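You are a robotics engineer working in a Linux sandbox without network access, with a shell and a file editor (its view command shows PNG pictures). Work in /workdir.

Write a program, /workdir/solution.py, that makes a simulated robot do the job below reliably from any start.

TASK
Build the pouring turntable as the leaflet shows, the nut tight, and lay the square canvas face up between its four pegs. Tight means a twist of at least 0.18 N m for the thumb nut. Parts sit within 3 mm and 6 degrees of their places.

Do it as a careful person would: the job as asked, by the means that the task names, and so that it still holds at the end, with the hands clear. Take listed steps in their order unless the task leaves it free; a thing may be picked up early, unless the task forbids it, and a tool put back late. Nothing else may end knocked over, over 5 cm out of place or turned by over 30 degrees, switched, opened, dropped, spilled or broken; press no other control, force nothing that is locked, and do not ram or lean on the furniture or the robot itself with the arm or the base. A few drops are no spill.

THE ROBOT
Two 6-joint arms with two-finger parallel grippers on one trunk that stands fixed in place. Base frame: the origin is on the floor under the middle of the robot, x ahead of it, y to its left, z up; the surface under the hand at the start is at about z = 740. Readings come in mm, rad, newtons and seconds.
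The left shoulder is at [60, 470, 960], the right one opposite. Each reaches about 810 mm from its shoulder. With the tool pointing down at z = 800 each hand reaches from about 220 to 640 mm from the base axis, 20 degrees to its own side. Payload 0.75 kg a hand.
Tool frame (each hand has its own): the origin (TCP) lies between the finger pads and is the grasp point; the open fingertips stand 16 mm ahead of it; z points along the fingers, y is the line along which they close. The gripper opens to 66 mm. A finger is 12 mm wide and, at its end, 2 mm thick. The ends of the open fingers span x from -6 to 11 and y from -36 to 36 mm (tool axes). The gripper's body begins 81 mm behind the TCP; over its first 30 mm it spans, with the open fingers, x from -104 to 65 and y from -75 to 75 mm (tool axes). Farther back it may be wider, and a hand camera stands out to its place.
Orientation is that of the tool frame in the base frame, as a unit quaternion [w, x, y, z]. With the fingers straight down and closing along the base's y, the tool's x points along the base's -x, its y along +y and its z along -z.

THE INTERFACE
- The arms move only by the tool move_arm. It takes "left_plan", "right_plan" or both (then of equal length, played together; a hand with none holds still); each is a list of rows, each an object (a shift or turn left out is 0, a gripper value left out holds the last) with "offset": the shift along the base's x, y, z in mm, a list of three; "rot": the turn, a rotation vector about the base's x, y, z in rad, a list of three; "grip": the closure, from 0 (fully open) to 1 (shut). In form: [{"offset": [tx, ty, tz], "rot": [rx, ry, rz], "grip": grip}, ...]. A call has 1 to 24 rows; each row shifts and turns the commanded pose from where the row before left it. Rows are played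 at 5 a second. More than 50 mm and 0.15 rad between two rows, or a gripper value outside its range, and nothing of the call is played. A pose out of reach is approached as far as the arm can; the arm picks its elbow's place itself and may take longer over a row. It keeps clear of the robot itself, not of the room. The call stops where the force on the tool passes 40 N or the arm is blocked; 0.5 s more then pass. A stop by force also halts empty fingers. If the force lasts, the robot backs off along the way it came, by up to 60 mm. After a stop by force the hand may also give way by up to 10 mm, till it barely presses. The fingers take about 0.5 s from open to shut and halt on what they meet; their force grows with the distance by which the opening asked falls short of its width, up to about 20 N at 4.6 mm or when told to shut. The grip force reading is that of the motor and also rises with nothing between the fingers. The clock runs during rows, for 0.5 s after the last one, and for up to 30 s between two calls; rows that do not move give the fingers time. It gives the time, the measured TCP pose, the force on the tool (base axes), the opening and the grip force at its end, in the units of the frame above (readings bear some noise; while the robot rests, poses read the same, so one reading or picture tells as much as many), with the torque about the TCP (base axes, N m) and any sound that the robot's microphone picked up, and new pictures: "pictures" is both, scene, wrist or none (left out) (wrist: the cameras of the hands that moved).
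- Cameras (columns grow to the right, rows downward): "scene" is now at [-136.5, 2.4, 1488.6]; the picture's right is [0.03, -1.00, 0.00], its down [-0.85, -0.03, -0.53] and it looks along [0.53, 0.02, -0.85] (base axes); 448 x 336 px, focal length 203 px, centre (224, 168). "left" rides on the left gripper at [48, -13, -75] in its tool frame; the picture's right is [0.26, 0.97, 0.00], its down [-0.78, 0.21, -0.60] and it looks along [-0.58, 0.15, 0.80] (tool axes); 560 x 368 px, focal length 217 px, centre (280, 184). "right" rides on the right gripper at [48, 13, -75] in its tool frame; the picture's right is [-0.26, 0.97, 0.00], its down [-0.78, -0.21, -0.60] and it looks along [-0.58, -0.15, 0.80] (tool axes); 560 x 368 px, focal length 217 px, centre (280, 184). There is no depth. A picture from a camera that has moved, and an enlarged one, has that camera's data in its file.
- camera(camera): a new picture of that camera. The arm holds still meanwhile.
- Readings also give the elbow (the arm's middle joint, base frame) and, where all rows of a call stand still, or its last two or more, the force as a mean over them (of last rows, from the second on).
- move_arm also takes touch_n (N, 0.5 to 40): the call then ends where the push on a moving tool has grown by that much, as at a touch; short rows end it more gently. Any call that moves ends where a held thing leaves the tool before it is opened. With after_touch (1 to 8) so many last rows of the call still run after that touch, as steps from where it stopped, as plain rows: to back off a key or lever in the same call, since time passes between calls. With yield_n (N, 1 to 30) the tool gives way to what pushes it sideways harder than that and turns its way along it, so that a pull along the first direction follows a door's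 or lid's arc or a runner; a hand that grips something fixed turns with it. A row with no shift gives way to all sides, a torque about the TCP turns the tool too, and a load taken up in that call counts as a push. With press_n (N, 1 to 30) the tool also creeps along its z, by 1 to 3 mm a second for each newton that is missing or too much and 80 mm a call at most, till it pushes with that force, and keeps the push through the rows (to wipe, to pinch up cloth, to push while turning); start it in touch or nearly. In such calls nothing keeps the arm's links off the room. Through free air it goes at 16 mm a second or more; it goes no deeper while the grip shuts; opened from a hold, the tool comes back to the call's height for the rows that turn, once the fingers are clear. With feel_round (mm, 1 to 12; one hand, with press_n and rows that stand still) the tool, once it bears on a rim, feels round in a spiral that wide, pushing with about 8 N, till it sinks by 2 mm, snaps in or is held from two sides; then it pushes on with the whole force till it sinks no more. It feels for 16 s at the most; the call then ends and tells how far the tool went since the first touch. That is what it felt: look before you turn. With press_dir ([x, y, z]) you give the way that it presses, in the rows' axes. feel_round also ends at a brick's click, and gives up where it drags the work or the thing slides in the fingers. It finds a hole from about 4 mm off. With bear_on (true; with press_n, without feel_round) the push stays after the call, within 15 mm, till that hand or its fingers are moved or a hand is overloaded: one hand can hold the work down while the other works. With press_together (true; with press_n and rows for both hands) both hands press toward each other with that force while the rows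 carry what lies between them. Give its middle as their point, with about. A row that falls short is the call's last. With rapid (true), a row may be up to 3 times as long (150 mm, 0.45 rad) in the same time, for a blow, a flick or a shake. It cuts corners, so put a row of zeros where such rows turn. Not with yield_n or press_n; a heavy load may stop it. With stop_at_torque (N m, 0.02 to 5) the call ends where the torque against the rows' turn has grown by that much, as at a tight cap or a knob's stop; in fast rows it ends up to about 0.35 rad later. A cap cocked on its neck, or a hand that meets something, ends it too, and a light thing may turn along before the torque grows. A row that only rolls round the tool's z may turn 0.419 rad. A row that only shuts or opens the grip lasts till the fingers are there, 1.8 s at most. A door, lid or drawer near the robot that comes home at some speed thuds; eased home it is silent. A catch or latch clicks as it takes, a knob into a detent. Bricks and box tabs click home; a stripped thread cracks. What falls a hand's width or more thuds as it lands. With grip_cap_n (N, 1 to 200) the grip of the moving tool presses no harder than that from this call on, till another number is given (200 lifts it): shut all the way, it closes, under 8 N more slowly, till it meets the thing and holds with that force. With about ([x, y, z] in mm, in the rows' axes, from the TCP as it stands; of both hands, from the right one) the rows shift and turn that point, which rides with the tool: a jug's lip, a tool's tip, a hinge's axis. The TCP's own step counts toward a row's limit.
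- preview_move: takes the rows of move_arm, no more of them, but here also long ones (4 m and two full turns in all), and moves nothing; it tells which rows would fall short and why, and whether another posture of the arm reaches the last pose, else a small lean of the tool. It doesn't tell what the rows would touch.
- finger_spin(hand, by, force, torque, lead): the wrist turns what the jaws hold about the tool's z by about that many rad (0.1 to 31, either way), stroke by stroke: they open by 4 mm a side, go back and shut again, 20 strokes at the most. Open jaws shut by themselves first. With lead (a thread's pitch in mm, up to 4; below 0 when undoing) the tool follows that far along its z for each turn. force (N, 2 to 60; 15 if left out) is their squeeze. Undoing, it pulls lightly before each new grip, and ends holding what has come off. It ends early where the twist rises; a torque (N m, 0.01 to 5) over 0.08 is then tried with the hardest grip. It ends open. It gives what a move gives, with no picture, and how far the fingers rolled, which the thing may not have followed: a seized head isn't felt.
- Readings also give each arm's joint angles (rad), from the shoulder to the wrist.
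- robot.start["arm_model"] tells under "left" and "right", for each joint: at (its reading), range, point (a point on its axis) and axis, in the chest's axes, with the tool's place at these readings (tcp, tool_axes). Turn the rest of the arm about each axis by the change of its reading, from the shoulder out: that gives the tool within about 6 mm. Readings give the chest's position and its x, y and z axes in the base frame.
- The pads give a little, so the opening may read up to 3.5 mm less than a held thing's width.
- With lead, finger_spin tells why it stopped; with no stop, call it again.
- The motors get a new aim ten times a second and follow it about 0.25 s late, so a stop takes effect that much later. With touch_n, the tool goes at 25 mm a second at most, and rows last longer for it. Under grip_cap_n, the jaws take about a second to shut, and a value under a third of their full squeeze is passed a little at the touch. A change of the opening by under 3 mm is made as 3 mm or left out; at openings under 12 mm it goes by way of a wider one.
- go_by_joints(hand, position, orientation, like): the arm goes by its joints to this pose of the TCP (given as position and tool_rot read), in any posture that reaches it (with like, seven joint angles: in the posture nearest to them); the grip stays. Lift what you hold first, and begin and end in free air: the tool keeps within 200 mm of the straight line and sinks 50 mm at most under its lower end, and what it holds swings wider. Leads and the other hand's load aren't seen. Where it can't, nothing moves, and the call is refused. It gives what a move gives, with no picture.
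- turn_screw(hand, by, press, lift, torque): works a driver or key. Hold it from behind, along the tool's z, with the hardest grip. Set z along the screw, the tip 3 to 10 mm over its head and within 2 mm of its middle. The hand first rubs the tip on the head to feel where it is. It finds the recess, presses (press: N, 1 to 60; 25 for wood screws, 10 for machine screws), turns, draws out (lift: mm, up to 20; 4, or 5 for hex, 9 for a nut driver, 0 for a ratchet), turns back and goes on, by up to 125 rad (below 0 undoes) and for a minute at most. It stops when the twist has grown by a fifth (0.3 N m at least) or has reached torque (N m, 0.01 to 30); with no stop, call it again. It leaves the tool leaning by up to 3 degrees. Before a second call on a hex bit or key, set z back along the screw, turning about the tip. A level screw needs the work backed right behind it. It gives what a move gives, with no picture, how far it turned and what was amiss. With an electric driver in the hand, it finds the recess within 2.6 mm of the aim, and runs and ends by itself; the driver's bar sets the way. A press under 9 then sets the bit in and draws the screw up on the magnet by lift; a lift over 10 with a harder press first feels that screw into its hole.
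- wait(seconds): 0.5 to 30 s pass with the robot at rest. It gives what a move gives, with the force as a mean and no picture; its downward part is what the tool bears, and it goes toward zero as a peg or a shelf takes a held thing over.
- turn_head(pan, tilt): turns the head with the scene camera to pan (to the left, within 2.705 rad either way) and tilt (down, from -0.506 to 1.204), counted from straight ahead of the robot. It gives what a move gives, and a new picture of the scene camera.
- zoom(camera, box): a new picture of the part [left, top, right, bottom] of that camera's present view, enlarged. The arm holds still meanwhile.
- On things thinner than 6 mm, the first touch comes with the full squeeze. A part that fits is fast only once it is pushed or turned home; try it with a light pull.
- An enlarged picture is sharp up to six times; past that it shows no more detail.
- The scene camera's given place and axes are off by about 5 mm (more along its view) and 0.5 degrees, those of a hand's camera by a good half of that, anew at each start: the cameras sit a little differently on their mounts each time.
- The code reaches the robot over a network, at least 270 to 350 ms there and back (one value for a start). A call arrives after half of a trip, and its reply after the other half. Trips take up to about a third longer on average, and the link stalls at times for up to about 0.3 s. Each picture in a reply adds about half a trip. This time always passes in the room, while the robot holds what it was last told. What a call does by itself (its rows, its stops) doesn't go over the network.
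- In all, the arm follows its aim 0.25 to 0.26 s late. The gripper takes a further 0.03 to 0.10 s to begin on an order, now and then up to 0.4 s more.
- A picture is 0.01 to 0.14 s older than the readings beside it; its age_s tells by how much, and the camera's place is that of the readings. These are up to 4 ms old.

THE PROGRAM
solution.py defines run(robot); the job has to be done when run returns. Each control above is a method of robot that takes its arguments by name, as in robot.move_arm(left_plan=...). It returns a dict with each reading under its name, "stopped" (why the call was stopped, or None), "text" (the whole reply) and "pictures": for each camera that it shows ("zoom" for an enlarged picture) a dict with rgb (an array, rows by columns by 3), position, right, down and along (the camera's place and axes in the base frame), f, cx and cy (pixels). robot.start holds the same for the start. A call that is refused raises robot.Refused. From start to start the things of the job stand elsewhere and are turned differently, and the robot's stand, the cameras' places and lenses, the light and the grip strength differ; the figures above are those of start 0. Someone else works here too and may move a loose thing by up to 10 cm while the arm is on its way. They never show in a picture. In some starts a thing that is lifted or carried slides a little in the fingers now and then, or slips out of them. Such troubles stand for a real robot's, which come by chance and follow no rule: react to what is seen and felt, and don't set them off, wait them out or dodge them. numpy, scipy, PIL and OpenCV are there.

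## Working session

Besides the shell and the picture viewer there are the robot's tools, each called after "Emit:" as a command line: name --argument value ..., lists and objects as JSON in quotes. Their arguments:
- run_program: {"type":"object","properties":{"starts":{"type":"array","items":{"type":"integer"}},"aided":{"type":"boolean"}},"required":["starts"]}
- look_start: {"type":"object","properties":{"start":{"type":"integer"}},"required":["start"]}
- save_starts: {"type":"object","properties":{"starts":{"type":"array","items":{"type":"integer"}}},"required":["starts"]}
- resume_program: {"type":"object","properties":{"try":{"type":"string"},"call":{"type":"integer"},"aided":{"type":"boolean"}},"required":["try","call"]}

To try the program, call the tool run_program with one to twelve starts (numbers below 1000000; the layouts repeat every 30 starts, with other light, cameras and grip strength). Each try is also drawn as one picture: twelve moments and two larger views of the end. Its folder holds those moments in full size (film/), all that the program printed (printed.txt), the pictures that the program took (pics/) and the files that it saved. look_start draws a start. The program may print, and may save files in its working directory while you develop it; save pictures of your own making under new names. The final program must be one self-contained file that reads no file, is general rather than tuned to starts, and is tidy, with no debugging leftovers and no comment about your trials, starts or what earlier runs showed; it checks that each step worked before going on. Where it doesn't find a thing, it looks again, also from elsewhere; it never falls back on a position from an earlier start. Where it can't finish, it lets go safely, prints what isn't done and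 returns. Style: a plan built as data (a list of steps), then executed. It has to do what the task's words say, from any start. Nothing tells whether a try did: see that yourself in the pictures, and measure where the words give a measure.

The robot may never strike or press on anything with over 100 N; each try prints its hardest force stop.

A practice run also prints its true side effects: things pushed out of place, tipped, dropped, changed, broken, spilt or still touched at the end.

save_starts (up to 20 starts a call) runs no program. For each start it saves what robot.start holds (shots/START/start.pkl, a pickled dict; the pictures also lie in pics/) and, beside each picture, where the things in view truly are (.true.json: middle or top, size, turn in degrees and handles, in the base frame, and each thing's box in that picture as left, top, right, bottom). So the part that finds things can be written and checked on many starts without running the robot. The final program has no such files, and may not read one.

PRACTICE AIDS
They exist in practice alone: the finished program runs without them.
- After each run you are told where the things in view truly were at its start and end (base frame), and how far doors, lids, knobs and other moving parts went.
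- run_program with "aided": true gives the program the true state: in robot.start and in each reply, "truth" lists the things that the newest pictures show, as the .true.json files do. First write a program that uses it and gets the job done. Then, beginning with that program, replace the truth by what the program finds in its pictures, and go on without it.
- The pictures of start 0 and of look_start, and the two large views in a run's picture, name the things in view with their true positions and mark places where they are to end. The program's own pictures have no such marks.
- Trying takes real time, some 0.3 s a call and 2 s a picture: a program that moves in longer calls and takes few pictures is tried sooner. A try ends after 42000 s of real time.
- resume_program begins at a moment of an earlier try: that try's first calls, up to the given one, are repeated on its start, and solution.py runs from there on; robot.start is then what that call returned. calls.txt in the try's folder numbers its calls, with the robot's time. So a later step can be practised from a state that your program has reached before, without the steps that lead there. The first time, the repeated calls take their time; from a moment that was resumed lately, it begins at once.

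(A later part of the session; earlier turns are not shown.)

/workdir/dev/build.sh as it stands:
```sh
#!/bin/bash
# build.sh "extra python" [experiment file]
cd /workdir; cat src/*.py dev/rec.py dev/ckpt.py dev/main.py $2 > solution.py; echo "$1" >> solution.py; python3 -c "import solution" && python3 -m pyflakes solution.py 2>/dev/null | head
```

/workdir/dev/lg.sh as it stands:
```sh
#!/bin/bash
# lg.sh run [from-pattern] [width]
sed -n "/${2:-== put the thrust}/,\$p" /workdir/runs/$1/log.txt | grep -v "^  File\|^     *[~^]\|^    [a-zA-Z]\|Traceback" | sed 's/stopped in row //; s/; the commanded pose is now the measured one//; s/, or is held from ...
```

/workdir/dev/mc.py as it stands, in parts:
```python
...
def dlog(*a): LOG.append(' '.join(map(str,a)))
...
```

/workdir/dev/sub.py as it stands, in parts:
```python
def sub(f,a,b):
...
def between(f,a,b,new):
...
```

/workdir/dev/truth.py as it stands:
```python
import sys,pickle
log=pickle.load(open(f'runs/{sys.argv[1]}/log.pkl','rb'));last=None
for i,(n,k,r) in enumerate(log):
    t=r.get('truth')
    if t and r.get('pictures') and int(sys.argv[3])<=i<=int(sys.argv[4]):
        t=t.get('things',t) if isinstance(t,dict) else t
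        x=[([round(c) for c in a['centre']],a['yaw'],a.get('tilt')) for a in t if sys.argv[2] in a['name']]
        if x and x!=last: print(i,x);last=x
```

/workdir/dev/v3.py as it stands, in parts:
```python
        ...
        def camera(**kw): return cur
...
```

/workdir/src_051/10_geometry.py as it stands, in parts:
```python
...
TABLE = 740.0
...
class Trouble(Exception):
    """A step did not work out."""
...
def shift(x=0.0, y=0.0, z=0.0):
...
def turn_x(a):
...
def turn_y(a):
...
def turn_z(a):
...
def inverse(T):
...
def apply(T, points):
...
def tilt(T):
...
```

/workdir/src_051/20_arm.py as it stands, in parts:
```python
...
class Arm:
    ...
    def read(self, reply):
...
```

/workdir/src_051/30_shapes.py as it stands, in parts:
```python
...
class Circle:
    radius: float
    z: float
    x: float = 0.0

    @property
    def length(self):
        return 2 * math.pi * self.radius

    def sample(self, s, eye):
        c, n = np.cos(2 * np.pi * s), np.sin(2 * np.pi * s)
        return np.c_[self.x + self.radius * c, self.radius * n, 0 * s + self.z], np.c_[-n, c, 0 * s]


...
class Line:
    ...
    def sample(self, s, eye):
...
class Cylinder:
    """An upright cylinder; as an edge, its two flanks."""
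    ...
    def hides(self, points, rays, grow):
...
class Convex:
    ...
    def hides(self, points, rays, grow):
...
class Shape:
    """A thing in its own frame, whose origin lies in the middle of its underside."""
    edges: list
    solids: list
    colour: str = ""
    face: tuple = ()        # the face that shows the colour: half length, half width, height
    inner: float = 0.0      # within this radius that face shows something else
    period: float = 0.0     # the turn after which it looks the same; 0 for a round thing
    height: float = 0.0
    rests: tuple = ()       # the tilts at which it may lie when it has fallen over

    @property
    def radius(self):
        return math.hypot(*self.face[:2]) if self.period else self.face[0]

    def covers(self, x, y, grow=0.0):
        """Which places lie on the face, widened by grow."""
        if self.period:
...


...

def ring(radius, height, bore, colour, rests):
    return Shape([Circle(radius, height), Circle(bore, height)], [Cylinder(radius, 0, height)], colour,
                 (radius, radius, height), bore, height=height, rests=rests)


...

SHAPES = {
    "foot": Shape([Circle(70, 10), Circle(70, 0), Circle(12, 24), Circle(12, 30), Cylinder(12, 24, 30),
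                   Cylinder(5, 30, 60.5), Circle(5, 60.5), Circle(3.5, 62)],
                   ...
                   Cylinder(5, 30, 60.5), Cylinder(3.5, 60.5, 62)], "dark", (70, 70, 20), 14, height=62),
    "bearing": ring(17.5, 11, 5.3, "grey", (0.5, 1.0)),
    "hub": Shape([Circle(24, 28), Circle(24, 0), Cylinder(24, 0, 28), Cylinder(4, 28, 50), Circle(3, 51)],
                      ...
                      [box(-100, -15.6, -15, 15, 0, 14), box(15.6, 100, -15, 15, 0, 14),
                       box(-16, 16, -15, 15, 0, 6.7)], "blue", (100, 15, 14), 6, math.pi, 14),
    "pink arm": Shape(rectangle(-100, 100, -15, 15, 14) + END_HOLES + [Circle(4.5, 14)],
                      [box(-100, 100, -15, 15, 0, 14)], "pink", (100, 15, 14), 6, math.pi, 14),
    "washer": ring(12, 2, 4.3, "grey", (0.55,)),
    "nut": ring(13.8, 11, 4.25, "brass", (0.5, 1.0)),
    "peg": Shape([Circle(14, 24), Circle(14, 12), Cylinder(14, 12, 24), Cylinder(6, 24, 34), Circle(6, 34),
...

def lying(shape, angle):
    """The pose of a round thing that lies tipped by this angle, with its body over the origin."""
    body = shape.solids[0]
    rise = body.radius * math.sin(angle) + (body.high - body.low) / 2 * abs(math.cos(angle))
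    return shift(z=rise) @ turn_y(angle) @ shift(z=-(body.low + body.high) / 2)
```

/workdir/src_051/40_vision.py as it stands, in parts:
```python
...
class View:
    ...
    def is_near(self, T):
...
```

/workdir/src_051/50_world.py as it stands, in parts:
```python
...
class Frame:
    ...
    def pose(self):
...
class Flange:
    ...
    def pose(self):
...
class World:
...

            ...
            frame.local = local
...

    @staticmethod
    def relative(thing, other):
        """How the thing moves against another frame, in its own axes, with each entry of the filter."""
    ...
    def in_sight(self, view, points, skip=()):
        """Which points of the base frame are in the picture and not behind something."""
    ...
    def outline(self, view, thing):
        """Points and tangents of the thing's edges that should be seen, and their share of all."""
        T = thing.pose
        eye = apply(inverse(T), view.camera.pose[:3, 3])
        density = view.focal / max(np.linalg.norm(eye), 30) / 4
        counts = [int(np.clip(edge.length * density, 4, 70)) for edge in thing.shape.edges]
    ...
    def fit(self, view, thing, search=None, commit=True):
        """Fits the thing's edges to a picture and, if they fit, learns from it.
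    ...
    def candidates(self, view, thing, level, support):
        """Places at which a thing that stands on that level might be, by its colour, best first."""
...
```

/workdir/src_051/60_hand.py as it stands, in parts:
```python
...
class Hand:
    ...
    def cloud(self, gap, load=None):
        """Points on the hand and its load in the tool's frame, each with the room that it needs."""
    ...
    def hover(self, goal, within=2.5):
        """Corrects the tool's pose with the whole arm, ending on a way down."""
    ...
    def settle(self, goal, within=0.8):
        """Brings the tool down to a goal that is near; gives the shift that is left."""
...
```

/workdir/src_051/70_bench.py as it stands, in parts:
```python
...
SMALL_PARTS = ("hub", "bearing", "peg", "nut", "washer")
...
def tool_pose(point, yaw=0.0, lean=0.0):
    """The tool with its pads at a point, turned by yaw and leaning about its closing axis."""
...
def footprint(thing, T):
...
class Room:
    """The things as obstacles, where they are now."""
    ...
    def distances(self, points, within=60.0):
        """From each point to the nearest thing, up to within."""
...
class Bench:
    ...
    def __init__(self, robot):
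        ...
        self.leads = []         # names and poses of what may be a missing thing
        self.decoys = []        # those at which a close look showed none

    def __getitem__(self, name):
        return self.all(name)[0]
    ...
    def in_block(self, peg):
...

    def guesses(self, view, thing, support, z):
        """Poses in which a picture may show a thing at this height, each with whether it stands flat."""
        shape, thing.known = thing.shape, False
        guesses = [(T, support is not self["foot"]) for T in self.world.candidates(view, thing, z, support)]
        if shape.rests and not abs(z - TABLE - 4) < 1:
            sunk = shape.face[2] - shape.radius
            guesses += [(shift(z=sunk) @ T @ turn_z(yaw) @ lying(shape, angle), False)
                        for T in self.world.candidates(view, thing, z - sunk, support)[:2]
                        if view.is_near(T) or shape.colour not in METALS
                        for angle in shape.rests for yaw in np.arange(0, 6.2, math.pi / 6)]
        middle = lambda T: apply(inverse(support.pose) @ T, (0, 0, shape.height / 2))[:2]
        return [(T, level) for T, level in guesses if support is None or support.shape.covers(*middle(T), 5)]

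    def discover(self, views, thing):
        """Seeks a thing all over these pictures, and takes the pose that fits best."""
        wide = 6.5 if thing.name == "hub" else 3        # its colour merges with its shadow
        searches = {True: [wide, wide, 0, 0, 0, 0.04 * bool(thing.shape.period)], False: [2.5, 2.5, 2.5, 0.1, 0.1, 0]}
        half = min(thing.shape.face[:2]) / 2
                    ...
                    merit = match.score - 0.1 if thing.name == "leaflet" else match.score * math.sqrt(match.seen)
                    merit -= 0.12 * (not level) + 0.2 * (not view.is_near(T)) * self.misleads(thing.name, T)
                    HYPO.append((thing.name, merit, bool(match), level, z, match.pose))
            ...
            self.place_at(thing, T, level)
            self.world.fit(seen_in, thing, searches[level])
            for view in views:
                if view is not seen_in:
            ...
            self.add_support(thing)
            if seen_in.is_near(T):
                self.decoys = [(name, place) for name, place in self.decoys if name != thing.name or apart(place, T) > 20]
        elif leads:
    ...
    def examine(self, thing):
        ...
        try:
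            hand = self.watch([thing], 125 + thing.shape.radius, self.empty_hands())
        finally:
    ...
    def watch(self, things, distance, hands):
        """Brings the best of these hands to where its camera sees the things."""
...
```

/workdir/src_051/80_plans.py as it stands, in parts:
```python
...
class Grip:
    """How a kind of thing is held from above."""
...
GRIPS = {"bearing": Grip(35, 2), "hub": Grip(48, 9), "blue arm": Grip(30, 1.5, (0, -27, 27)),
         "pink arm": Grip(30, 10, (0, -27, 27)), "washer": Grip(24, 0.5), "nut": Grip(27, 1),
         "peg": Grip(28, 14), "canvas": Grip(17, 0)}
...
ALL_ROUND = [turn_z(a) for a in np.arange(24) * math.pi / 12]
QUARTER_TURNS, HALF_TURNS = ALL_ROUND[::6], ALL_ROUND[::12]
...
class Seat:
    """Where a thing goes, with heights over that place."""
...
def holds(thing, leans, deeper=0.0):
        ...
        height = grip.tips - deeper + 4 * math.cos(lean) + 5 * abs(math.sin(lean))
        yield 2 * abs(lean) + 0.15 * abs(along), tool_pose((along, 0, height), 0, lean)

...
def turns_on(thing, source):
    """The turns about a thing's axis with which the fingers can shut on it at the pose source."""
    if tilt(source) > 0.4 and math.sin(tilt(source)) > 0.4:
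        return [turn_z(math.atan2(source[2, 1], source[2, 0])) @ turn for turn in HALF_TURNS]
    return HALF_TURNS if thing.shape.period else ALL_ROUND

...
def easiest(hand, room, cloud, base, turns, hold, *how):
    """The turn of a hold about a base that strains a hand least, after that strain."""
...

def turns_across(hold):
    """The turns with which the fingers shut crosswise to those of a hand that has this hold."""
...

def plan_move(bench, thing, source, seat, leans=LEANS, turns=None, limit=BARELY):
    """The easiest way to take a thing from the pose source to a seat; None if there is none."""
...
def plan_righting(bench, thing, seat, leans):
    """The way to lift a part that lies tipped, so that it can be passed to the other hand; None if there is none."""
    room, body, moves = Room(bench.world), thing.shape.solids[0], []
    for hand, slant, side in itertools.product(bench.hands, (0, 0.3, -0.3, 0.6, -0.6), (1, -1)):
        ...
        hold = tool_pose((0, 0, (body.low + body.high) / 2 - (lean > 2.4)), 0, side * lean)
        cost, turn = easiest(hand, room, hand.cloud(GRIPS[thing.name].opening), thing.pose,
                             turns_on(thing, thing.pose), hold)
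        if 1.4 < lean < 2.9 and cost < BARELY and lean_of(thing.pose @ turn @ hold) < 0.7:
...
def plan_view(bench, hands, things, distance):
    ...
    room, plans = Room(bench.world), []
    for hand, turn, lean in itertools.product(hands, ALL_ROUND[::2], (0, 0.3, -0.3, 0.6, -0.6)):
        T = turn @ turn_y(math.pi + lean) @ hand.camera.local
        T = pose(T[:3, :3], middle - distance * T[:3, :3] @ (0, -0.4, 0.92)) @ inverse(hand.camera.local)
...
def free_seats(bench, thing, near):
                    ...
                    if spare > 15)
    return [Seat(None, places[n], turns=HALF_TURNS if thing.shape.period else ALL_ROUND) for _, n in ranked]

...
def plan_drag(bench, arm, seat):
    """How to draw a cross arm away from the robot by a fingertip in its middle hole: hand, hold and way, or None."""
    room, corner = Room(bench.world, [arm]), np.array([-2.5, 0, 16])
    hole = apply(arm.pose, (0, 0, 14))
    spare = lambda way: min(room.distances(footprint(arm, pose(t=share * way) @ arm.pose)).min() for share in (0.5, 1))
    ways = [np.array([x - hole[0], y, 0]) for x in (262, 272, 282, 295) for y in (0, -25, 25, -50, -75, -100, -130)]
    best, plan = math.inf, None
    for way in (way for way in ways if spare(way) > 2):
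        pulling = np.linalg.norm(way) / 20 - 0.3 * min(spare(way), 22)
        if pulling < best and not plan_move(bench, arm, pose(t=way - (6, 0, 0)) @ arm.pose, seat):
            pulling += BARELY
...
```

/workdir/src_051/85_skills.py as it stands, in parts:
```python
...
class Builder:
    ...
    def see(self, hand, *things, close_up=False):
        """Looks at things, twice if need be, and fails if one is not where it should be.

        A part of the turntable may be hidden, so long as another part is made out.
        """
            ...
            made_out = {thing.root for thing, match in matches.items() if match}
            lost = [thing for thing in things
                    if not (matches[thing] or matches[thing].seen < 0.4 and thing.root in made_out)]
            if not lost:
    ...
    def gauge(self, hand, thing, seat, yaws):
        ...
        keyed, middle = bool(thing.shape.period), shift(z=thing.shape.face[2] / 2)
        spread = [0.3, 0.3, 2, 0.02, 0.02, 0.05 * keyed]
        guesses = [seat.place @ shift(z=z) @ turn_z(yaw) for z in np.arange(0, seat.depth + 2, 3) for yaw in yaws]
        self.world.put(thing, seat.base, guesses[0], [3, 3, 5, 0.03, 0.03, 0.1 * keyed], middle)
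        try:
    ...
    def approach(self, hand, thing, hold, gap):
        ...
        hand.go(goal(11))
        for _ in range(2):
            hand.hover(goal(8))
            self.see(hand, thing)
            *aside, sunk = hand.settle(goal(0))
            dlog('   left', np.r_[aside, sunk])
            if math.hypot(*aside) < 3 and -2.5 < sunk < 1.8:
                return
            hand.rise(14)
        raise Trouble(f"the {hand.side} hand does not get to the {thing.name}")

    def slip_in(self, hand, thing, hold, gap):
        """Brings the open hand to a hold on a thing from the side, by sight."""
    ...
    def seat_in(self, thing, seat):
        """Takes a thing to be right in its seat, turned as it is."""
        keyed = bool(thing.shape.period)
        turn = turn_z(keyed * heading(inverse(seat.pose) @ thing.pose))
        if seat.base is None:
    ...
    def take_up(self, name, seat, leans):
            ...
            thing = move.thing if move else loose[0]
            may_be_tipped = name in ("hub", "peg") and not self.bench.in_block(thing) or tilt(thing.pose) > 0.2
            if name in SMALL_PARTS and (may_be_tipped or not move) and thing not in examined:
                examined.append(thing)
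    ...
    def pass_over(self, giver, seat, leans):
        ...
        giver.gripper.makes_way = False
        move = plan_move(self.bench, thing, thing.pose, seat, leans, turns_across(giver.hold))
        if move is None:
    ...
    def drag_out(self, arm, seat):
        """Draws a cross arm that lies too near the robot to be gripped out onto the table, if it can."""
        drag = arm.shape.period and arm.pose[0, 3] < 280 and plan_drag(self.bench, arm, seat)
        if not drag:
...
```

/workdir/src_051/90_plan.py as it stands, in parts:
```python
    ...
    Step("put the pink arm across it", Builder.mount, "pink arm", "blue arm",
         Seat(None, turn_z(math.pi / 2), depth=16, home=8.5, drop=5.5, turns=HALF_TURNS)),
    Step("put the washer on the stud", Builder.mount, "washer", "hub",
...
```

```bash
cd /workdir; cat > /tmp/p3.py <<'E'
exec(open('/workdir/dev/sub.py').read())
between('85_skills.py','''        for _ in range(2):
            hand.hover(goal(8))''','''    def slip_in''','''        hand.hover(goal(8))
        self.see(hand, thing)
        *aside, sunk = hand.settle(goal(0))
        dlog('   left', np.r_[aside, sunk])
        if math.hypot(*aside) > 3 or sunk < -2.5:
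            raise Trouble(f"the {hand.side} hand does not get to the {thing.name}")

''')
# pink arm beside the blue one
sub('80_plans.py','''Grip(30, 10, (0, -27, 27))''','''Grip(30, 1.5, (-30, 30))''')
sub('80_plans.py','0.15 * abs(along), tool_pose','0.15 * (abs(along) - abs(grip.along[0])), tool_pose')
sub('90_plan.py','depth=16, home=8.5, drop=5.5,','depth=16, home=4,')
sub('85_skills.py','spread = [0.3, 0.3, 2, 0.02, 0.02, 0.05 * keyed]','spread = [0.3, 0.3, 2, 0.02 + 0.05 * keyed, 0.02 + 0.03 * keyed, 0.05 * keyed]')
sub('85_skills.py','[3, 3, 5, 0.03, 0.03, 0.1 * keyed], middle)','[3, 3, 5, 0.03 + 0.05 * keyed, 0.03 + 0.03 * keyed, 0.1 * keyed], middle)')
sub('85_skills.py','''        A part of the turntable may be hidden, so long as another part is made out.''','''        The hub and the foot, and any hidden part of the turntable, may fail so long as another part is made out.''')
sub('85_skills.py','''            lost = [thing for thing in things
                    if not (matches[thing] or matches[thing].seen < 0.4 and thing.root in made_out)]''','''            excused = lambda thing: thing.root in made_out and (matches[thing].seen < 0.4 or thing.name in ("hub", "foot"))
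            lost = [thing for thing in things if not (matches[thing] or excused(thing))]''')
sub('80_plans.py','''    return [Seat(None, places[n], turns=HALF_TURNS if thing.shape.period else ALL_ROUND) for _, n in ranked]''','''    return [Seat(None, places[n], drop=4 if thing.name == "washer" else 0.5, home=5 if thing.name == "washer" else 2,
                 turns=HALF_TURNS if thing.shape.period else ALL_ROUND) for _, n in ranked]''')
# things seen from below
sub('30_shapes.py','''    rests: tuple = ()       # the tilts at which it may lie when it has fallen over
''','''    rests: tuple = ()       # the tilts at which it may lie when it has fallen
    reverse: str = ""       # the shape that it has the look of when it is upside down
''')
sub('30_shapes.py','''def ring(radius, height, bore, colour, rests):
    return Shape([Circle(radius, height), Circle(bore, height)], [Cylinder(radius, 0, height)], colour,
                 (radius, radius, height), bore, height=height, rests=rests)''','''def ring(radius, height, bore, colour, **more):
    return Shape([Circle(radius, height), Circle(bore, height)], [Cylinder(radius, 0, height)], colour,
                 (radius, radius, height), bore, height=height, **more)''')
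sub('30_shapes.py','"grey", (0.5, 1.0))','"grey", rests=(0.5, 1.0))')
sub('30_shapes.py','"grey", (0.55,))','"grey", rests=(0.55,))')
sub('30_shapes.py','"brass", (0.5, 1.0))','"brass", rests=(0.5, 1.0), reverse="nut")')
sub('30_shapes.py','"blue", (100, 15, 14), 6, math.pi, 14),','"blue", (100, 15, 14), 6, math.pi, 14, ARM_RESTS, "pink arm"),')
sub('30_shapes.py','"pink", (100, 15, 14), 6, math.pi, 14),','"pink", (100, 15, 14), 6, math.pi, 14, ARM_RESTS, "blue arm"),')
sub('30_shapes.py','''
SHAPES = {''','''ARM_RESTS = (0.07, 0.18, 0.32, math.pi)

SHAPES = {''')
between('30_shapes.py','def lying(',None,'''def lying(shape, angle):
    """The pose of a thing that lies tipped by this angle, with its body over the origin."""
    top = shape.face[2]
    bottom = 0 if shape.period else shape.solids[0].low
    rise = shape.face[0] * math.sin(angle) + (top - bottom) / 2 * abs(math.cos(angle))
    return shift(z=rise) @ turn_y(angle) @ shift(z=-(top + bottom) / 2)


''')
between('50_world.py','''        T = thing.pose
        eye = apply(inverse(T), view.camera.pose[:3, 3])
        density''','''    @staticmethod
    def linearise''','''        shape, flip = thing.shape, np.eye(4)
        if shape.reverse and apply(inverse(thing.pose), view.camera.pose[:3, 3])[2] < 0:
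            shape, flip = SHAPES[shape.reverse], shift(z=shape.height) @ turn_x(math.pi)
        eye = apply(inverse(thing.pose @ flip), view.camera.pose[:3, 3])
        density = view.focal / max(np.linalg.norm(eye), 30) / 4
        counts = [int(np.clip(edge.length * density, 4, 70)) for edge in shape.edges]
        samples = [edge.sample((np.arange(n) + 0.5) / n, eye) for edge, n in zip(shape.edges, counts)]
        points, tangents = (np.vstack(part) for part in zip(*samples))
        if thing.name == "gripper":
            facing = np.ones(len(points), bool)
        else:
            facing = ~np.any([solid.hides(points, eye - points, -0.12) for solid in shape.solids], 0)
        lengths = np.repeat([edge.length / n for edge, n in zip(shape.edges, counts)], counts)[facing]
        points, tangents = apply(flip, points[facing]), tangents[facing] @ flip[:3, :3].T
        visible = self.in_sight(view, apply(thing.pose, points), skip=[thing])
        return points[visible], tangents[visible], lengths[visible].sum() / (lengths.sum() + 1e-9)

''')
between('70_bench.py','    def guesses(self','    def discover(self','''    def guesses(self, view, thing, support, z):
        """Poses in which a picture may show a thing at this height, each with whether it lies flat."""
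        shape, thing.known = thing.shape, False
        guesses = [(T, support is not self["foot"]) for T in self.world.candidates(view, thing, z, support)]
        yaws = np.arange(0, 6.2, shape.period or math.pi / 6)
        for angle in shape.rests if abs(z - TABLE - 4) > 1 else ():
            rest = lying(shape, angle)
            rise = apply(rest, (0, 0, shape.face[2]))[2] - shape.face[2] * (angle < math.pi)
            guesses += [(shift(z=-rise) @ T @ turn_z(yaw) @ rest, angle == math.pi)
                        for T in self.world.candidates(view, thing, z + rise, support)[:2]
                        if view.is_near(T) or thing.name in ("hub", "peg") for yaw in yaws]
        middle = lambda T: apply(inverse(support.pose) @ T, (0, 0, shape.height / 2))[:2]
        return [(T, level) for T, level in guesses if support is None or support.shape.covers(*middle(T), 5)]

''')
sub('70_bench.py','''        searches = {True: [wide, wide, 0, 0, 0, 0.04 * bool(thing.shape.period)], False: [2.5, 2.5, 2.5, 0.1, 0.1, 0]}''','''        keyed = bool(thing.shape.period)
        searches = {True: [wide, wide, 0, 0, 0, 0.04 * keyed], False: [2.5, 2.5, 2.5, 0.1, 0.1 - 0.06 * keyed, 0.04 * keyed]}''')
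sub('70_bench.py','merit -= 0.12 * (not level) +','merit -= (0.04 if keyed else 0.12) * (not level) +')
sub('70_bench.py','''            if seen_in.is_near(T):
''','''            self.doubted[thing] = self.calibrated and not seen_in.is_near(T)
            if seen_in.is_near(T):
''')
sub('70_bench.py','''        self.decoys = []        # those at which a close look showed none
''','''        self.decoys = []        # those at which a close look showed none
        self.doubted = {}       # whether a thing that went astray has only been seen from afar
''')
sub('40_vision.py','< 200','< 260')
sub('70_bench.py','self.watch([thing], 125 + thing.shape.radius,','self.watch([thing], 125 + 0.7 * thing.shape.radius,')
sub('85_skills.py','''            may_be_tipped = name in ("hub", "peg") and not self.bench.in_block(thing) or tilt(thing.pose) > 0.2
            if name in SMALL_PARTS and (may_be_tipped or not move) and thing not in examined:''','''            may_be_tipped = name in ("hub", "peg") and not self.bench.in_block(thing) or self.bench.doubted.get(thing)
            if (may_be_tipped or not move and name in SMALL_PARTS) and thing not in examined:''')
sub('80_plans.py','''    if tilt(source) > 0.4 and math.sin(tilt(source)) > 0.4:
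        return [turn_z(math.atan2(source[2, 1], source[2, 0])) @ turn for turn in HALF_TURNS]
    return HALF_TURNS if thing.shape.period else ALL_ROUND''','''    if thing.shape.period:
        return HALF_TURNS
    if math.sin(tilt(source)) > 0.4:
        return [turn_z(math.atan2(source[2, 1], source[2, 0])) @ turn for turn in HALF_TURNS]
    return ALL_ROUND''')
between('80_plans.py','def turns_across(','def plan_move(','''def turns_beside(thing, hold):
    """The turns with which the fingers can shut on a thing that the other hand has by this hold."""
    if thing.shape.period:
        return HALF_TURNS
    return [turn_z(math.atan2(hold[1, 1], hold[0, 1]) + aside) @ turn for turn in HALF_TURNS for aside in (0, 0.2, -0.2)]


''')
sub('80_plans.py','turns_across(hold)','turns_beside(thing, hold)')
sub('85_skills.py','turns_across(giver.hold)','turns_beside(thing, giver.hold)')
between('80_plans.py','''    room, body, moves = Room(bench.world), thing''','''        cost, turn = easiest(hand, room, hand.cloud(GRIPS[thing.name].opening), thing.pose,
                             turns_on''','''    room, moves = Room(bench.world), []
    middle, aside = apply(inverse(lying(thing.shape, 0)), (0, 0, 0))[2] / 2 + thing.shape.face[2] / 2, 22 * bool(thing.shape.period)
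    for hand, slant, side in itertools.product(bench.hands, (0, 0.3, -0.3, 0.6, -0.6), (1, -1)):
        lean = tilt(thing.pose) + slant
        hold = tool_pose((side * aside, 0, middle - (lean > 2.4)), 0, side * lean)
''')
between('80_plans.py','''    hole = apply(arm.pose, (0, 0, 14))''','''    best, plan = math.inf, None''','''    hole = apply(arm.pose, (0, 0, 7))
    hole[2] += 7 * ((arm.name == "pink arm") == (tilt(arm.pose) < 1))
    spare = lambda way: min(room.distances(footprint(arm, pose(t=share * way) @ arm.pose)).min() for share in (0.5, 1))
    ends = (262, 272, 282, 295) if hole[0] < 262 else [x for x in hole[0] + (0, 30, -30, 60, -60, -90) if 262 <= x < 520]
    ways = [np.array([x - hole[0], y, 0]) for x in ends for y in (0, -25, 25, -50, 50, -75, 75, -100, -130)]
''')
sub('80_plans.py','''    """How to draw a cross arm away from the robot by a fingertip''','''    """How to draw a cross arm to a free place by a fingertip''')
sub('80_plans.py','''    for way in (way for way in ways if spare(way) > 2):''','''    for way in (way for way in ways if way.any() and spare(way) > 2):''')
sub('80_plans.py','''        if pulling < best and not plan_move(bench, arm, pose(t=way - (6, 0, 0)) @ arm.pose, seat):''','''        short = way * (1 - 6 / np.linalg.norm(way))
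        if pulling < best and tilt(arm.pose) < 1 and not plan_move(bench, arm, pose(t=short) @ arm.pose, seat):''')
sub('80_plans.py','(0, 0.3, -0.3, 0.6, -0.6)):\n            cost = pulling','(0, 0.3, -0.3, 0.6, -0.6, 1.2, -1.2)):\n            cost = pulling')
sub('85_skills.py','''        """Draws a cross arm that lies too near the robot to be gripped out onto the table, if it can."""
        drag = arm.shape.period and arm.pose[0, 3] < 280 and plan_drag(self.bench, arm, seat)''','''        """Draws a cross arm that has no room for a grip round it to a better place, if it can."""
        drag = arm.shape.period and plan_drag(self.bench, arm, seat)''')
E
python3 /tmp/p3.py; dev/build.sh ""; sed -n '/^def plan_righting/,/^def edge_hold/p' src/80_plans.py; cat dev/mc.py | head -60
```

```text
def plan_righting(bench, thing, seat, leans):
    """The way to lift a part that lies tipped, so that it can be passed to the other hand; None if there is none."""
    room, moves = Room(bench.world), []
    middle, aside = apply(inverse(lying(thing.shape, 0)), (0, 0, 0))[2] / 2 + thing.shape.face[2] / 2, 22 * bool(thing.shape.period)
    for hand, slant, side in itertools.product(bench.hands, (0, 0.3, -0.3, 0.6, -0.6), (1, -1)):
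        lean = tilt(thing.pose) + slant
        hold = tool_pose((side * aside, 0, middle - (lean > 2.4)), 0, side * lean)
        cost, turn = easiest(hand, room, hand.cloud(GRIPS[thing.name].opening), thing.pose,
                             turns_on(thing, thing.pose), hold)
        if 1.4 < lean < 2.9 and cost < BARELY and lean_of(thing.pose @ turn @ hold) < 0.7:
            moves.append(Move(cost + abs(slant) + 2 * abs(lean - 1.8), hand, thing, turn @ hold))
    return next((move for move in sorted(moves, key=lambda move: move.cost)
                 if plan_meeting(bench, move.hand, thing, move.hold, seat, leans)[1] is not None), None)


def edge_hold(aside, yaw, roll, pitch=0.0, lift=0.0):
"""mc.py first last : dry runs of the plan on shuffled layouts, kinematics only"""
import os;os.environ['OMP_NUM_THREADS']=os.environ['OPENBLAS_NUM_THREADS']='1'
exec(open('/workdir/dev/fake.py').read())
import traceback
def dlog(*a): LOG.append(' '.join(map(str,a)))
tr=_err=lambda *a:''
TR=[truth(s) for s in range(20)]
GROUPS=[('foot','leaflet'),('bearing','hub','canvas'),('blue arm','pink arm','peg block','peg','washer board','nut','washer')]
def layout(seed):
    rg=np.random.default_rng(seed)
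    class Rb:
        start=pickle.load(open(f'shots/{seed%20}/start.pkl','rb'))
        class Refused(Exception): pass
    while True:
        B=Builder(Rb);b=B.bench;z=np.zeros(6)
        for g in GROUPS:
            s=rg.integers(20);d=shift(*rg.normal(0,[8,12]))
            for t in TR[s]:
                n=NAMES.get(t['name'])
                if n not in g: continue
                th=next(x for x in b.all(n) if not x.known);c=t['centre'];yaw=math.radians(t['yaw'])
                if n=='leaflet': T=shift(c[0],c[1],TABLE)@turn_z(yaw+math.pi/2)@shift(-71.5)
                elif t.get('tilt',0)>20: T=shift(c[0],c[1],TABLE)@turn_z(rg.uniform(0,6.3))@lying(th.shape,2.24)
                else: T=shift(c[0],c[1],TABLE if n=='washer board' else round(c[2]-th.shape.height/2+.3))@turn_z(yaw)
                b.world.put(th,None,d@T,z)
        if b['blue arm'].known and not b['pink arm'].known:
            b.world.put(b['pink arm'],None,shift(max(195,b['blue arm'].pose[0,3]-rg.uniform(55,90)),b['blue arm'].pose[1,3]+rg.uniform(-40,40),TABLE)@turn_z(rg.normal(1.57,.08)),z)
        if b.missing(): continue
        if not b['leaflet'].known: b.world.put(b['leaflet'],None,shift(rg.uniform(630,720),rg.uniform(-50,150),TABLE),z)
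        what=''
        if seed%2:
            th=b[rg.choice(['bearing','hub','blue arm','pink arm','foot'])];a=rg.uniform(0,6.3);r=rg.uniform(40,100)
            th.local=shift(r*math.cos(a),r*math.sin(a))@th.local;what=th.name
        for n in ('canvas','washer'): b.add_support(b[n])
        ok=True
        for th in b.stock:
            if th.name in ('foot','bearing','hub','blue arm','pink arm','canvas') or th.name=='peg' and not b.in_block(th):
                P=footprint(th,th.pose)
                ok&=Room(b.world,[th,b.stand,b.deck] if th.name=='canvas' else [th,b.deck]).distances(P).min()>12 and P[:,0].min()>180
        if ok: return B,what
def setq(h,q): h.arm.q=np.array(q);h.arm.lead=np.zeros(6)
def follow(h,path,speed=35,gap=None,**o):
    if gap is not None: h.set_gap(gap)
    setq(h,path[-1])
def set_gap(h,gap): h.squeezing=gap==0;h.arm.gap=gap;h.gripper.shape=gripper_shape(gap)
def jump(h,goal,*a,**k):
    q=h.joints_toward(goal)
    if q is None: raise Trouble('jump')
    setq(h,q);return step_between(h.tool.pose,goal)[:3]
Hand.follow=follow;Hand.set_gap=set_gap;Hand.hover=Hand.settle=Hand.haul=jump;Arm.relax=lambda s:None;Hand.feel_in=lambda s:None
def push(h,goal,force):
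    if h.joints_for(goal) is None: raise Trouble('cannot push there')
    return 0
Hand.push=push
def grasp(s,move,off,spread,askew=0):
    h,t=move.hand,move.thing;h.set_gap(GRIPS[t.name].width-1);h.squeezing=True;h.held,h.hold=t,move.hold;s.world.put(t,h.tool,inverse(move.hold),np.zeros(6))
def lower(s,h,seat,glide): jump(h,pose(t=seat.pose[:3,3]-h.held.pose[:3,3]+(0,0,seat.drop))@h.tool.pose);return True
def gauge(s,h,t,seat,yaws):
    if t.parent is not seat.base: return None
    return 6 if t.name=='nut' and not getattr(s,'spun',0) else 0
```

```bash
cd /workdir; cat > /tmp/p4.py <<'E'
exec(open('/workdir/dev/sub.py').read())
sub('30_shapes.py','''    def covers(self, x''','''    @property
    def middle(self):
        """The height of the middle of the body that has the face."""
        return (self.face[2] + (0 if self.period else self.solids[0].low)) / 2

    def covers(self, x''')
between('30_shapes.py','''    top = shape.face[2]
    bottom''',None,'''    rise = shape.face[0] * math.sin(angle) + (shape.face[2] - shape.middle) * abs(math.cos(angle))
    return shift(z=rise) @ turn_y(angle) @ shift(z=-shape.middle)


''')
between('80_plans.py','    middle, aside = apply','    for hand, slant','')
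sub('80_plans.py','tool_pose((side * aside, 0, middle - (lean > 2.4))','tool_pose((22 * side * bool(thing.shape.period), 0, thing.shape.middle - (lean > 2.4))')
sub('70_bench.py','''rise = apply(rest, (0, 0, shape.face[2]))[2] - shape.face[2] * (angle < math.pi)''','''rise = apply(rest, (0, 0, shape.middle))[2] - (shape.middle if shape.period else shape.face[2])''')
sub('40_vision.py','< 260','< 215')
sub('70_bench.py','125 + 0.7 * thing','125 + 0.5 * thing')
sub('70_bench.py','''            self.world.fit(seen_in, thing, searches[level])
''','''            plain = self.world.fit(seen_in, thing, searches[level]).seen > 0.7 and seen_in.is_near(T)
''')
sub('70_bench.py','''self.calibrated and not seen_in.is_near(T)
            if seen_in.is_near(T):''','''self.calibrated and not plain
            if plain:''')
sub('70_bench.py','has only been seen from afar','has yet to be seen plainly')
E
python3 /tmp/p4.py; cat >> dev/ckpt.py <<'E'
_ckpt_load=ckpt_load
def ckpt_load(robot,file):
    B=_ckpt_load(robot,file);b=B.bench
    for k,v in dict(leads=[],decoys=[],doubted={t:True for t in b.stock if t.name in DOUBT}).items(): b.__dict__.setdefault(k,v)
    for h in b.hands: h.__dict__.setdefault('mishaps',[])
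    return B
DOUBT=()
E
dev/build.sh "RESUME=('051_start39',203);DOUBT=('pink arm',);UPTO=7"; sed -n 60,100p dev/mc.py
```

```text
    return 6 if t.name=='nut' and not getattr(s,'spun',0) else 0
def spin(s,h,nut,seat): s.spun=1;s.world.put(nut,seat.base,seat.place,np.zeros(6));b=s.bench;b['blue arm'].local=b['blue arm'].local@turn_z(-0.05);return .3
Builder.grasp=grasp;Builder.lower=lower;Builder.gauge=gauge;Builder.spin_tight=spin;Builder.see=lambda s,*a,**k:{}
Builder.examine=lambda s,t:s.watch([t],140,s.bench.hands)
Bench.survey=lambda s:[s.park(h) for h in s.hands]
World.pin=lambda *a:None
_print=print
def dry(seed):
    global print
    B,what=layout(seed);out=[];LOG[:]=[''];init=Builder.__init__
    desc=' '.join(f'{t.name}{t.pose[:2,3].round()}' for t in B.bench.stock)
    Builder.__init__=lambda s,r:s.__dict__.update(B.__dict__);print=lambda *a:out.append(' '.join(a));t0=time.time()
    try: run(B.robot)
    except Exception: out.append('CRASH '+traceback.format_exc()[-400:])
    finally: Builder.__init__=init;print=_print
    out=[o[:110] if o[0]!="C" else o[-300:] for o in out if not o.startswith(('The nut','The turn'))]
    bad=any(o.startswith(('Not','CRASH')) for o in out)
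    print(seed,what,'FAIL' if bad else 'ok','%.0fs'%(time.time()-t0),[l.split()[0] for l in LOG if l.startswith(('relay','drag','shove','pass'))],list(dict.fromkeys(o for o in out if not o.startswith('Not'))),flush=True)
    return B,desc
if __name__=='__main__':
    for seed in range(int(sys.argv[1]),int(sys.argv[2])): dry(seed)
```

Emit:
resume_program --try "051_start39" --call 203 --aided true

```text
start 39: the program ran to its end; ended at 504 s after 91 calls; force stops 0; side effects: none; picture: runs/052_start39/film.png
truly, at the start (base frame, mm): spindle foot middle [462.0, 21.0, 771.0], turned 62.0 degrees; thrust bearing middle [404.0, 161.0, 745.0], turned -53.0 degrees; turntable hub middle [309.0, 249.0, 765.0], turned 4.0 degrees; blue cross arm middle [313.0, -167.0, 747.0], turned -89.0 degrees; pink cross arm middle [259.0, -175.0, 747.0], turned -92.0 degrees; steel washer middle [542.0, -134.0, 757.0], turned -89.0 degrees; canvas peg middle [415.0, -133.0, 763.0], turned -95.0 degrees; canvas peg middle [410.0, -187.0, 763.0], turned -95.0 degrees; canvas peg middle [404.0, -242.0, 763.0], turned -95.0 degrees; canvas peg middle [458.0, -371.0, 759.0], turned -109.0 degrees; square blank canvas middle [463.0, 273.0, 788.0], turned -113.0 degrees; thumb nut middle [543.0, -203.0, 753.0], turned -44.0 degrees; peg block middle [407.0, -215.0, 748.0], turned -95.0 degrees; washer board middle [542.0, -164.0, 748.0], turned -89.0 degrees
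truly, at the end (base frame, mm): spindle foot middle [309.0, 32.0, 771.0], turned 62.0 degrees; turntable hub middle [309.0, 31.0, 806.0], turned -69.0 degrees; blue cross arm middle [310.0, 32.0, 816.0], turned 25.0 degrees; pink cross arm middle [310.0, 32.0, 816.0], turned 115.0 degrees; steel washer middle [309.0, 31.0, 824.0], turned -35.0 degrees; canvas peg middle [410.0, -187.0, 763.0], turned -95.0 degrees; canvas peg middle [404.0, -242.0, 763.0], turned -95.0 degrees; canvas peg middle [458.0, -371.0, 759.0], turned -109.0 degrees; square blank canvas middle [463.0, 273.0, 788.0], turned -113.0 degrees; thumb nut middle [545.0, -205.0, 753.0], turned -44.0 degrees; peg block middle [407.0, -215.0, 748.0], turned -95.0 degrees; canvas stand block middle [463.0, 273.0, 760.0], turned -113.0 degrees; washer board middle [544.0, -166.0, 748.0], turned -89.0 degrees; leaflet middle [757.0, 89.0, 873.0], turned -102.0 degrees
The turntable is built and the canvas lies on it.
cpu 10
```

```bash
cd /workdir; dev/lg.sh 052_start39 "== put the pink" 170 | head -32; python3 dev/truth.py 052_start39 pink 0 999 | tr '\n' ';'; dev/build.sh "RESUME=('051_start40',159);DOUBT=('blue arm',);UPTO=6"
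```

```text
== put the pink arm across it pink arm
#3 pic1 right: 
  merit 0.81 tilt 180
  discover pink arm [ 315. -141.  754.] (-0.3,-2.2,0.2) (0, 0):0.81 (0, 1):0.25
move pink arm right 3.67 lean 2.54
#7 pic3 right: *pink arm 0.83/0.8(-0.3,-1.9,0.1)
#11 pic4 right: *pink arm 0.82/1.1(-0.3,-1.8,0.1)
   left [0.26 0.68 1.5 ]
#18 pic5 right: *pink arm 0.80/0.7(0.3,-2.1,-0.5)
pass [ 330.    0. 1060.] [ 0.85  0.76  1.74  2.8   2.05 -2.71] 1.98
#23 pic6 left: *pink arm 0.83/1.9(0.8,-3.0,0.6)
#27 pic7 left: *pink arm 0.82/0.8(0.9,-3.2,1.3)
   left [-0.36 -0.37  0.91]
#39 pic8 left: *foot! 0.00/0.0(1.3,-1.3,0.6), *blue arm 0.76/1.6(1.3,-0.4,0.3), *pink arm 0.80/1.5(2.0,-0.3,1.0)
#41 pic9 left: *foot 0.71/0.8(1.5,-1.3,0.6), *blue arm 0.77/2.3(1.3,-0.5,0.3), *pink arm 0.80/0.4(1.0,-0.6,0.9)
   lower 3 | 17.3 e0.2 F2 | 14.2 e0.1 F4 | 12.2 e0.2 F2 | 9.6 e0.3 F3 | 6.8 e0.8 F8
#49 STOPPED 1 (left hand): it sank and bears again
   felt [-2.22  0.82 -0.3 ]
   lower 3
#51 pic10 left: *foot 0.70/0.7(1.5,-0.2,0.6), *blue arm 0.82/2.9(2.4,-2.2,0.3), *pink arm 0.77/1.5(0.9,-0.5,1.0)
   miss [-1.56  0.31  0.72]
#55 pic11 left: *foot 0.60/1.0(1.6,-0.3,0.6), *blue arm 0.72/2.4(0.7,-1.4,0.3)
#56 pic12 left: blue arm 0.74/3.7, foot 0.62/1.7(1.5,-0.5,0.6), *pink arm 0.82/0.3(0.8,-0.3,0.9)
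   gauge pink arm [0.81 0.81 0.81 0.81 0.56 0.46] [-0.21  0.03  0.43] (1.0,-0.6,0.7)
== put the washer on the stud washer
move washer right 0.99 lean 0.3
#60 pic13 right: *washer 0.84/0.8(-0.0,-3.0,-0.1)
#64 pic14 right: *washer 0.87/0.7(-0.1,-3.0,-0.1)
   left [-0.4   0.63  0.32]
#73 pic15 right: *foot! 0.00/0.0(1.2,-0.4,0.7), *hub 0.58/1.5(1.5,-0.7,0.9), *washer 0.83/1.0(0.8,-1.4,0.8)
#76 pic16 right: *foot! 0.00/0.0(1.2,-0.3,0.7), *hub 0.43/1.2(1.5,-0.6,1.0), *washer 0.85/0.2(0.4,-1.5,1.1)
   lower 2 | 9.1 e0.5 F2 | 8.4 e0.2 F4 | 8.5 e0.8 F6
0 [([315, -139, 747], -130.0, 180)];18 [([317, -138, 782], -131.0, 179)];23 [([328, 3, 1067], 91.0, 0)];27 [([328, 3, 1066], 91.0, 0)];39 [([307, 32, 858], 116.0, 1)];41 [([308, 30, 843], 116.0, 0)];51 [([309, 33, 816], 116.0, 2)];55 [([310, 31, 816], 116.0, 0)];85 [([310, 32, 816], 116.0, 1)];90 [([310, 32, 816], 115.0, 0)];
```

Emit:
resume_program --try "051_start40" --call 159 --aided true

```text
start 40: the program ran to its end; ended at 1640 s after 825 calls; force stops 1, the hardest at 40 N; side effects: none; picture: runs/053_start40/film.png
truly, at the start (base frame, mm): spindle foot middle [516.0, 2.0, 771.0], turned -48.0 degrees; thrust bearing middle [381.0, 270.0, 745.0], turned -156.0 degrees; turntable hub middle [328.0, 35.0, 765.0], turned -145.0 degrees; blue cross arm middle [393.0, -247.0, 747.0], turned -91.0 degrees; pink cross arm middle [297.0, -256.0, 747.0], turned -86.0 degrees; canvas peg middle [452.0, -139.0, 763.0], turned -92.0 degrees; canvas peg middle [450.0, -194.0, 763.0], turned -92.0 degrees; canvas peg middle [448.0, -249.0, 763.0], turned -92.0 degrees; canvas peg middle [441.0, -377.0, 754.0], turned -16.0 degrees; square blank canvas middle [523.0, 239.0, 788.0], turned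 -69.0 degrees; thumb nut middle [529.0, -250.0, 753.0], turned -101.0 degrees; peg block middle [449.0, -222.0, 748.0], turned -92.0 degrees; washer board middle [534.0, -225.0, 748.0], turned -101.0 degrees; canvas stand block middle [523.0, 239.0, 760.0], turned -69.0 degrees
truly, at the end (base frame, mm): spindle foot middle [355.0, -20.0, 771.0], turned -46.0 degrees; turntable hub middle [355.0, -20.0, 806.0], turned -43.0 degrees; blue cross arm middle [356.0, -19.0, 816.0], turned 96.0 degrees; pink cross arm middle [323.0, -241.0, 747.0], turned -90.0 degrees; steel washer middle [539.0, -196.0, 757.0], turned -101.0 degrees; canvas peg middle [452.0, -139.0, 763.0], turned -92.0 degrees; canvas peg middle [450.0, -194.0, 763.0], turned -92.0 degrees; canvas peg middle [448.0, -249.0, 763.0], turned -92.0 degrees; canvas peg middle [441.0, -377.0, 754.0], turned -16.0 degrees; square blank canvas middle [523.0, 239.0, 788.0], turned -69.0 degrees; thumb nut middle [529.0, -250.0, 753.0], turned -101.0 degrees; peg block middle [449.0, -222.0, 748.0], turned -92.0 degrees; canvas stand block middle [523.0, 239.0, 760.0], turned -69.0 degrees; washer board middle [534.0, -225.0, 748.0], turned -101.0 degrees
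Trying to put the blue arm on the stud: no free way for the right hand.
Trying to put the pink arm across it: the pink arm does not go into its place.
Trying to put the pink arm across it: the pink arm does not go into its place.
Trying to put the pink arm across it: the pink arm does not go into its place.
Trying to put the pink arm across it: the pink arm does not go into its place.
Trying to put the pink arm across it: the pink arm does not go into its place.
Trying to put the pink arm across it: the pink arm does not go into its place.
Not done: put the pink arm across it
cpu 72
```

```bash
cd /workdir; dev/lg.sh 053_start40 "== put the blue" 190 | grep -v scene | head -64; python3 dev/truth.py 053_start40 blue 0 200 | tr '\n' ';'
```

```text
== put the blue arm on the stud blue arm
#3 pic1 right: foot 0.57/1.8(-4.4,1.1,0.3)
  merit 0.78 tilt 180
  discover blue arm [ 387. -102.  754.] (-4.7,0.7,0.0) (0, 0):0.78 (0, 1):0.38
drag right [60. 25.  0.]
#8 pic3 right: foot 0.69/0.6(-4.6,1.3,0.3), *blue arm 0.87/2.6(-4.5,0.1,0.1)
#11 pic4 right: foot 0.53/1.0(-4.6,1.3,0.4), *blue arm 0.85/0.9(-4.4,0.0,0.0)
   left [0.32 0.15 0.36]
#19 pic5 right: foot 0.55/1.2(-5.1,1.0,0.4), hub 0.56/3.5, *blue arm 0.87/1.5(-4.2,-0.2,0.0)
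drag right [-30. -25.   0.]
#21 pic6 right: foot 0.55/1.4(-5.0,1.1,0.4), *blue arm 0.86/1.1(-3.9,-0.1,-0.0)
#26 pic7 right: foot 0.38/1.7(-5.0,1.1,0.4), *blue arm 0.83/0.6(-3.9,-0.1,-0.0)
   left [-0.24 -0.35  0.03]
#37 pic8 right: foot 0.68/0.7(-5.1,1.1,0.4), *blue arm 0.86/0.9(-4.5,-0.6,-0.0)
drag right [30. 25.  0.]
#39 pic9 right: foot 0.67/0.7(-5.1,1.1,0.4), *blue arm 0.87/1.1(-4.4,-0.5,-0.0)
#43 pic10 right: foot 0.52/1.0(-5.1,1.1,0.4), *blue arm 0.84/0.9(-4.4,-0.6,-0.1)
   left [-0.21  0.43 -0.48]
#51 pic11 right: foot 0.51/1.0(-5.0,1.1,0.4), *blue arm 0.86/1.1(-3.8,0.1,-0.1)
move blue arm right 3.28 lean 2.84
#55 pic12 right: foot 0.51/1.9(-5.2,1.2,0.4), *blue arm 0.80/1.0(-4.1,0.2,-0.1)
#59 pic13 right: foot 0.52/1.2(-5.1,1.2,0.4), *blue arm 0.72/0.8(-4.2,0.2,-0.2)
   left [ 0.29 -0.7   1.64]
#70 pic14 right: foot 0.65/1.3(-5.1,1.1,0.4), *blue arm 0.67/1.5(-4.4,-0.2,-0.5)
pass [ 420.    0. 1060.] [ 0.79  1.05  1.2   2.94  2.   -2.5 ] 4.04
#76 pic15 left: pink arm! 0.29/0.3, *blue arm 0.81/1.7(-4.3,0.1,0.8)
#79 pic16 left: pink arm! 0.30/1.8, *blue arm 0.81/1.6(-5.1,1.0,1.4)
   left [-0.42  0.13  3.  ]
!! TROUBLE no free way for the right hand
== recover
  discover leaflet None 
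== put the blue arm on the stud blue arm
#103 pic21 left: *foot 0.82/0.8(-4.7,1.0,0.4), *hub! 0.00/0.0(-4.7,1.0,0.5), *blue arm 0.72/1.9(-4.9,1.1,1.4)
#107 pic22 left: *foot 0.83/0.8(-4.6,0.9,0.4), *hub! 0.00/0.0(-4.6,1.0,0.5), *blue arm 0.75/1.3(-4.3,0.3,0.7)
   lower 2 | 23.2 e1.7 F2 | 19.6 e1.1 F2 | 17.9 e0.7 F2 | 15.9 e1.6 F3 | 10.6 e1.0 F2 | 7.5 e1.1 F4 | 1.2 e0.2 F4 | 1.1 e0.7 F4 | 1.0 e0.6 F6
#120 pic23 left: *foot 0.86/0.8(-4.5,0.7,0.4), *hub 0.76/0.2(-4.6,0.8,-0.5), *blue arm 0.81/0.4(-4.5,0.8,0.7)
   miss [0.42 0.78 0.68]
#124 pic24 left: *foot 0.77/0.5(-4.5,0.7,0.5), *hub 0.69/1.0(-4.6,0.7,0.5)
#125 pic25 left: foot 0.72/0.4(-4.4,0.7,0.5), *blue arm 0.77/0.5(-4.1,0.4,0.2)
   gauge blue arm [0.75 0.75 0.75 0.73 0.62 0.6  0.6  0.47 0.38] [-0.04  0.19  0.01] (-4.8,-0.0,0.0)
== put the pink arm across it pink arm
move pink arm right 1.13 lean 0.15
#129 pic26 right: foot 0.53/1.0(-4.4,0.7,0.5), *pink arm 0.83/0.3(-5.2,-0.2,-0.2)
#133 pic27 right: foot 0.39/0.7(-4.4,0.7,0.5), *pink arm 0.77/0.9(-5.2,-0.3,-0.2)
   left [ 0.26 -0.16  0.85]
#141 pic28 right: *foot! 0.00/0.0(-4.3,0.6,0.5), *blue arm 0.86/1.7(-4.5,-0.3,0.0), *pink arm 0.78/1.0(-4.4,-0.1,0.1)
#144 pic29 right: *foot 0.72/0.3(-4.2,0.5,0.5), *blue arm 0.85/1.1(-4.5,-0.3,0.1), *pink arm 0.81/0.7(-4.5,-0.1,0.5)
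   lower 3 | 14.6 e0.5 F1 | 13.6 e0.8 F2 | 12.2 e1.6 F3 | 8.6 e0.9 F2 | 6.4 e0.9 F5 | 5.6 e1.0 F9
   felt [-1.09  1.56  2.84]
   lower 3 | 2.9 e1.9 F1 | 2.8 e1.4 F4 | 2.6 e1.0 F8
#164 pic30 right: *foot! 0.00/0.0(-4.3,0.4,0.5), *blue arm 0.84/3.0(-4.7,0.4,-0.9), *pink arm 0.83/1.3(-4.2,0.7,0.2)
   miss [ 0.45 -0.26  9.22]
#166 pic31 right: *foot 0.74/0.7(-4.3,0.5,0.5), *blue arm 0.86/3.2(-4.6,-0.1,0.1), *pink arm 0.81/0.3(-4.0,-0.3,0.2)
#169 pic32 right: *foot! 0.00/0.0(-4.3,0.5,0.5), *blue arm 0.84/0.9(-4.6,-0.1,0.1), *pink arm 0.81/0.4(-4.3,-0.1,0.3)
   lower 1 | 17.2 e1.3 F1 | 14.2 e1.6 F3 | 13.8 e1.4 F4 | 8.1 e0.3 F2 | 5.7 e1.2 F5 | 4.2 e1.2 F10
   felt [-1.08  1.23  3.15]
   lower 1 | 3.2 e1.4 F2 | 3.2 e1.0 F5
#183 pic33 right: hub! 0.19/1.6, *foot! 0.00/0.0(-4.2,0.4,0.5), *blue arm 0.78/4.3(-4.6,0.7,-0.9), *pink arm 0.83/1.5(-4.2,0.3,-1.2)
   miss [-0.04  0.05  8.83]
#185 pic34 right: *foot! 0.00/0.0(-4.3,0.5,0.5), *blue arm 0.87/3.9(-3.7,-0.1,0.1), *pink arm 0.81/0.9(-3.6,0.2,-0.3)
#188 pic35 right: *foot! 0.00/0.0(-4.3,0.5,0.5), *blue arm 0.85/1.1(-3.6,-0.1,0.1), *pink arm 0.84/0.2(-3.5,0.2,-0.1)
   lower 1 | 16.4 e1.9 F1 | 15.5 e1.0 F3 | 15.3 e2.1 F4
#196 STOPPED 1 (right hand): it sank and bears again
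   felt [ 0.17 -2.18  5.78]
0 [([392, -103, 747], -156.0, 0)];19 [([449, -76, 747], -155.0, 0)];37 [([428, -94, 747], -156.0, 0)];51 [([458, -70, 747], -155.0, 0)];70 [([457, -69, 779], -156.0, 0)];76 [([424, -1, 1065], -90.0, 179)];79 [([425, -2, 1064], -90.0, 179)];97 [([333, 451, 974], -179.0, 147)];99 [([333, 451, 973], -179.0, 147)];103 [([351, -24, 864], 26.0, 179)];107 [([354, -19, 848], 26.0, 180)];120 [([354, -20, 816], 26.0, 179)];124 [([354, -20, 816], 25.0, 180)];164 [([354, -21, 817], 24.0, 177)];166 [([354, -20, 816], 24.0, 180)];183 [([354, -21, 817], 22.0, 176)];185 [([353, -20, 816], 21.0, 180)];200 [([355, -22, 816], 20.0, 180)];
```

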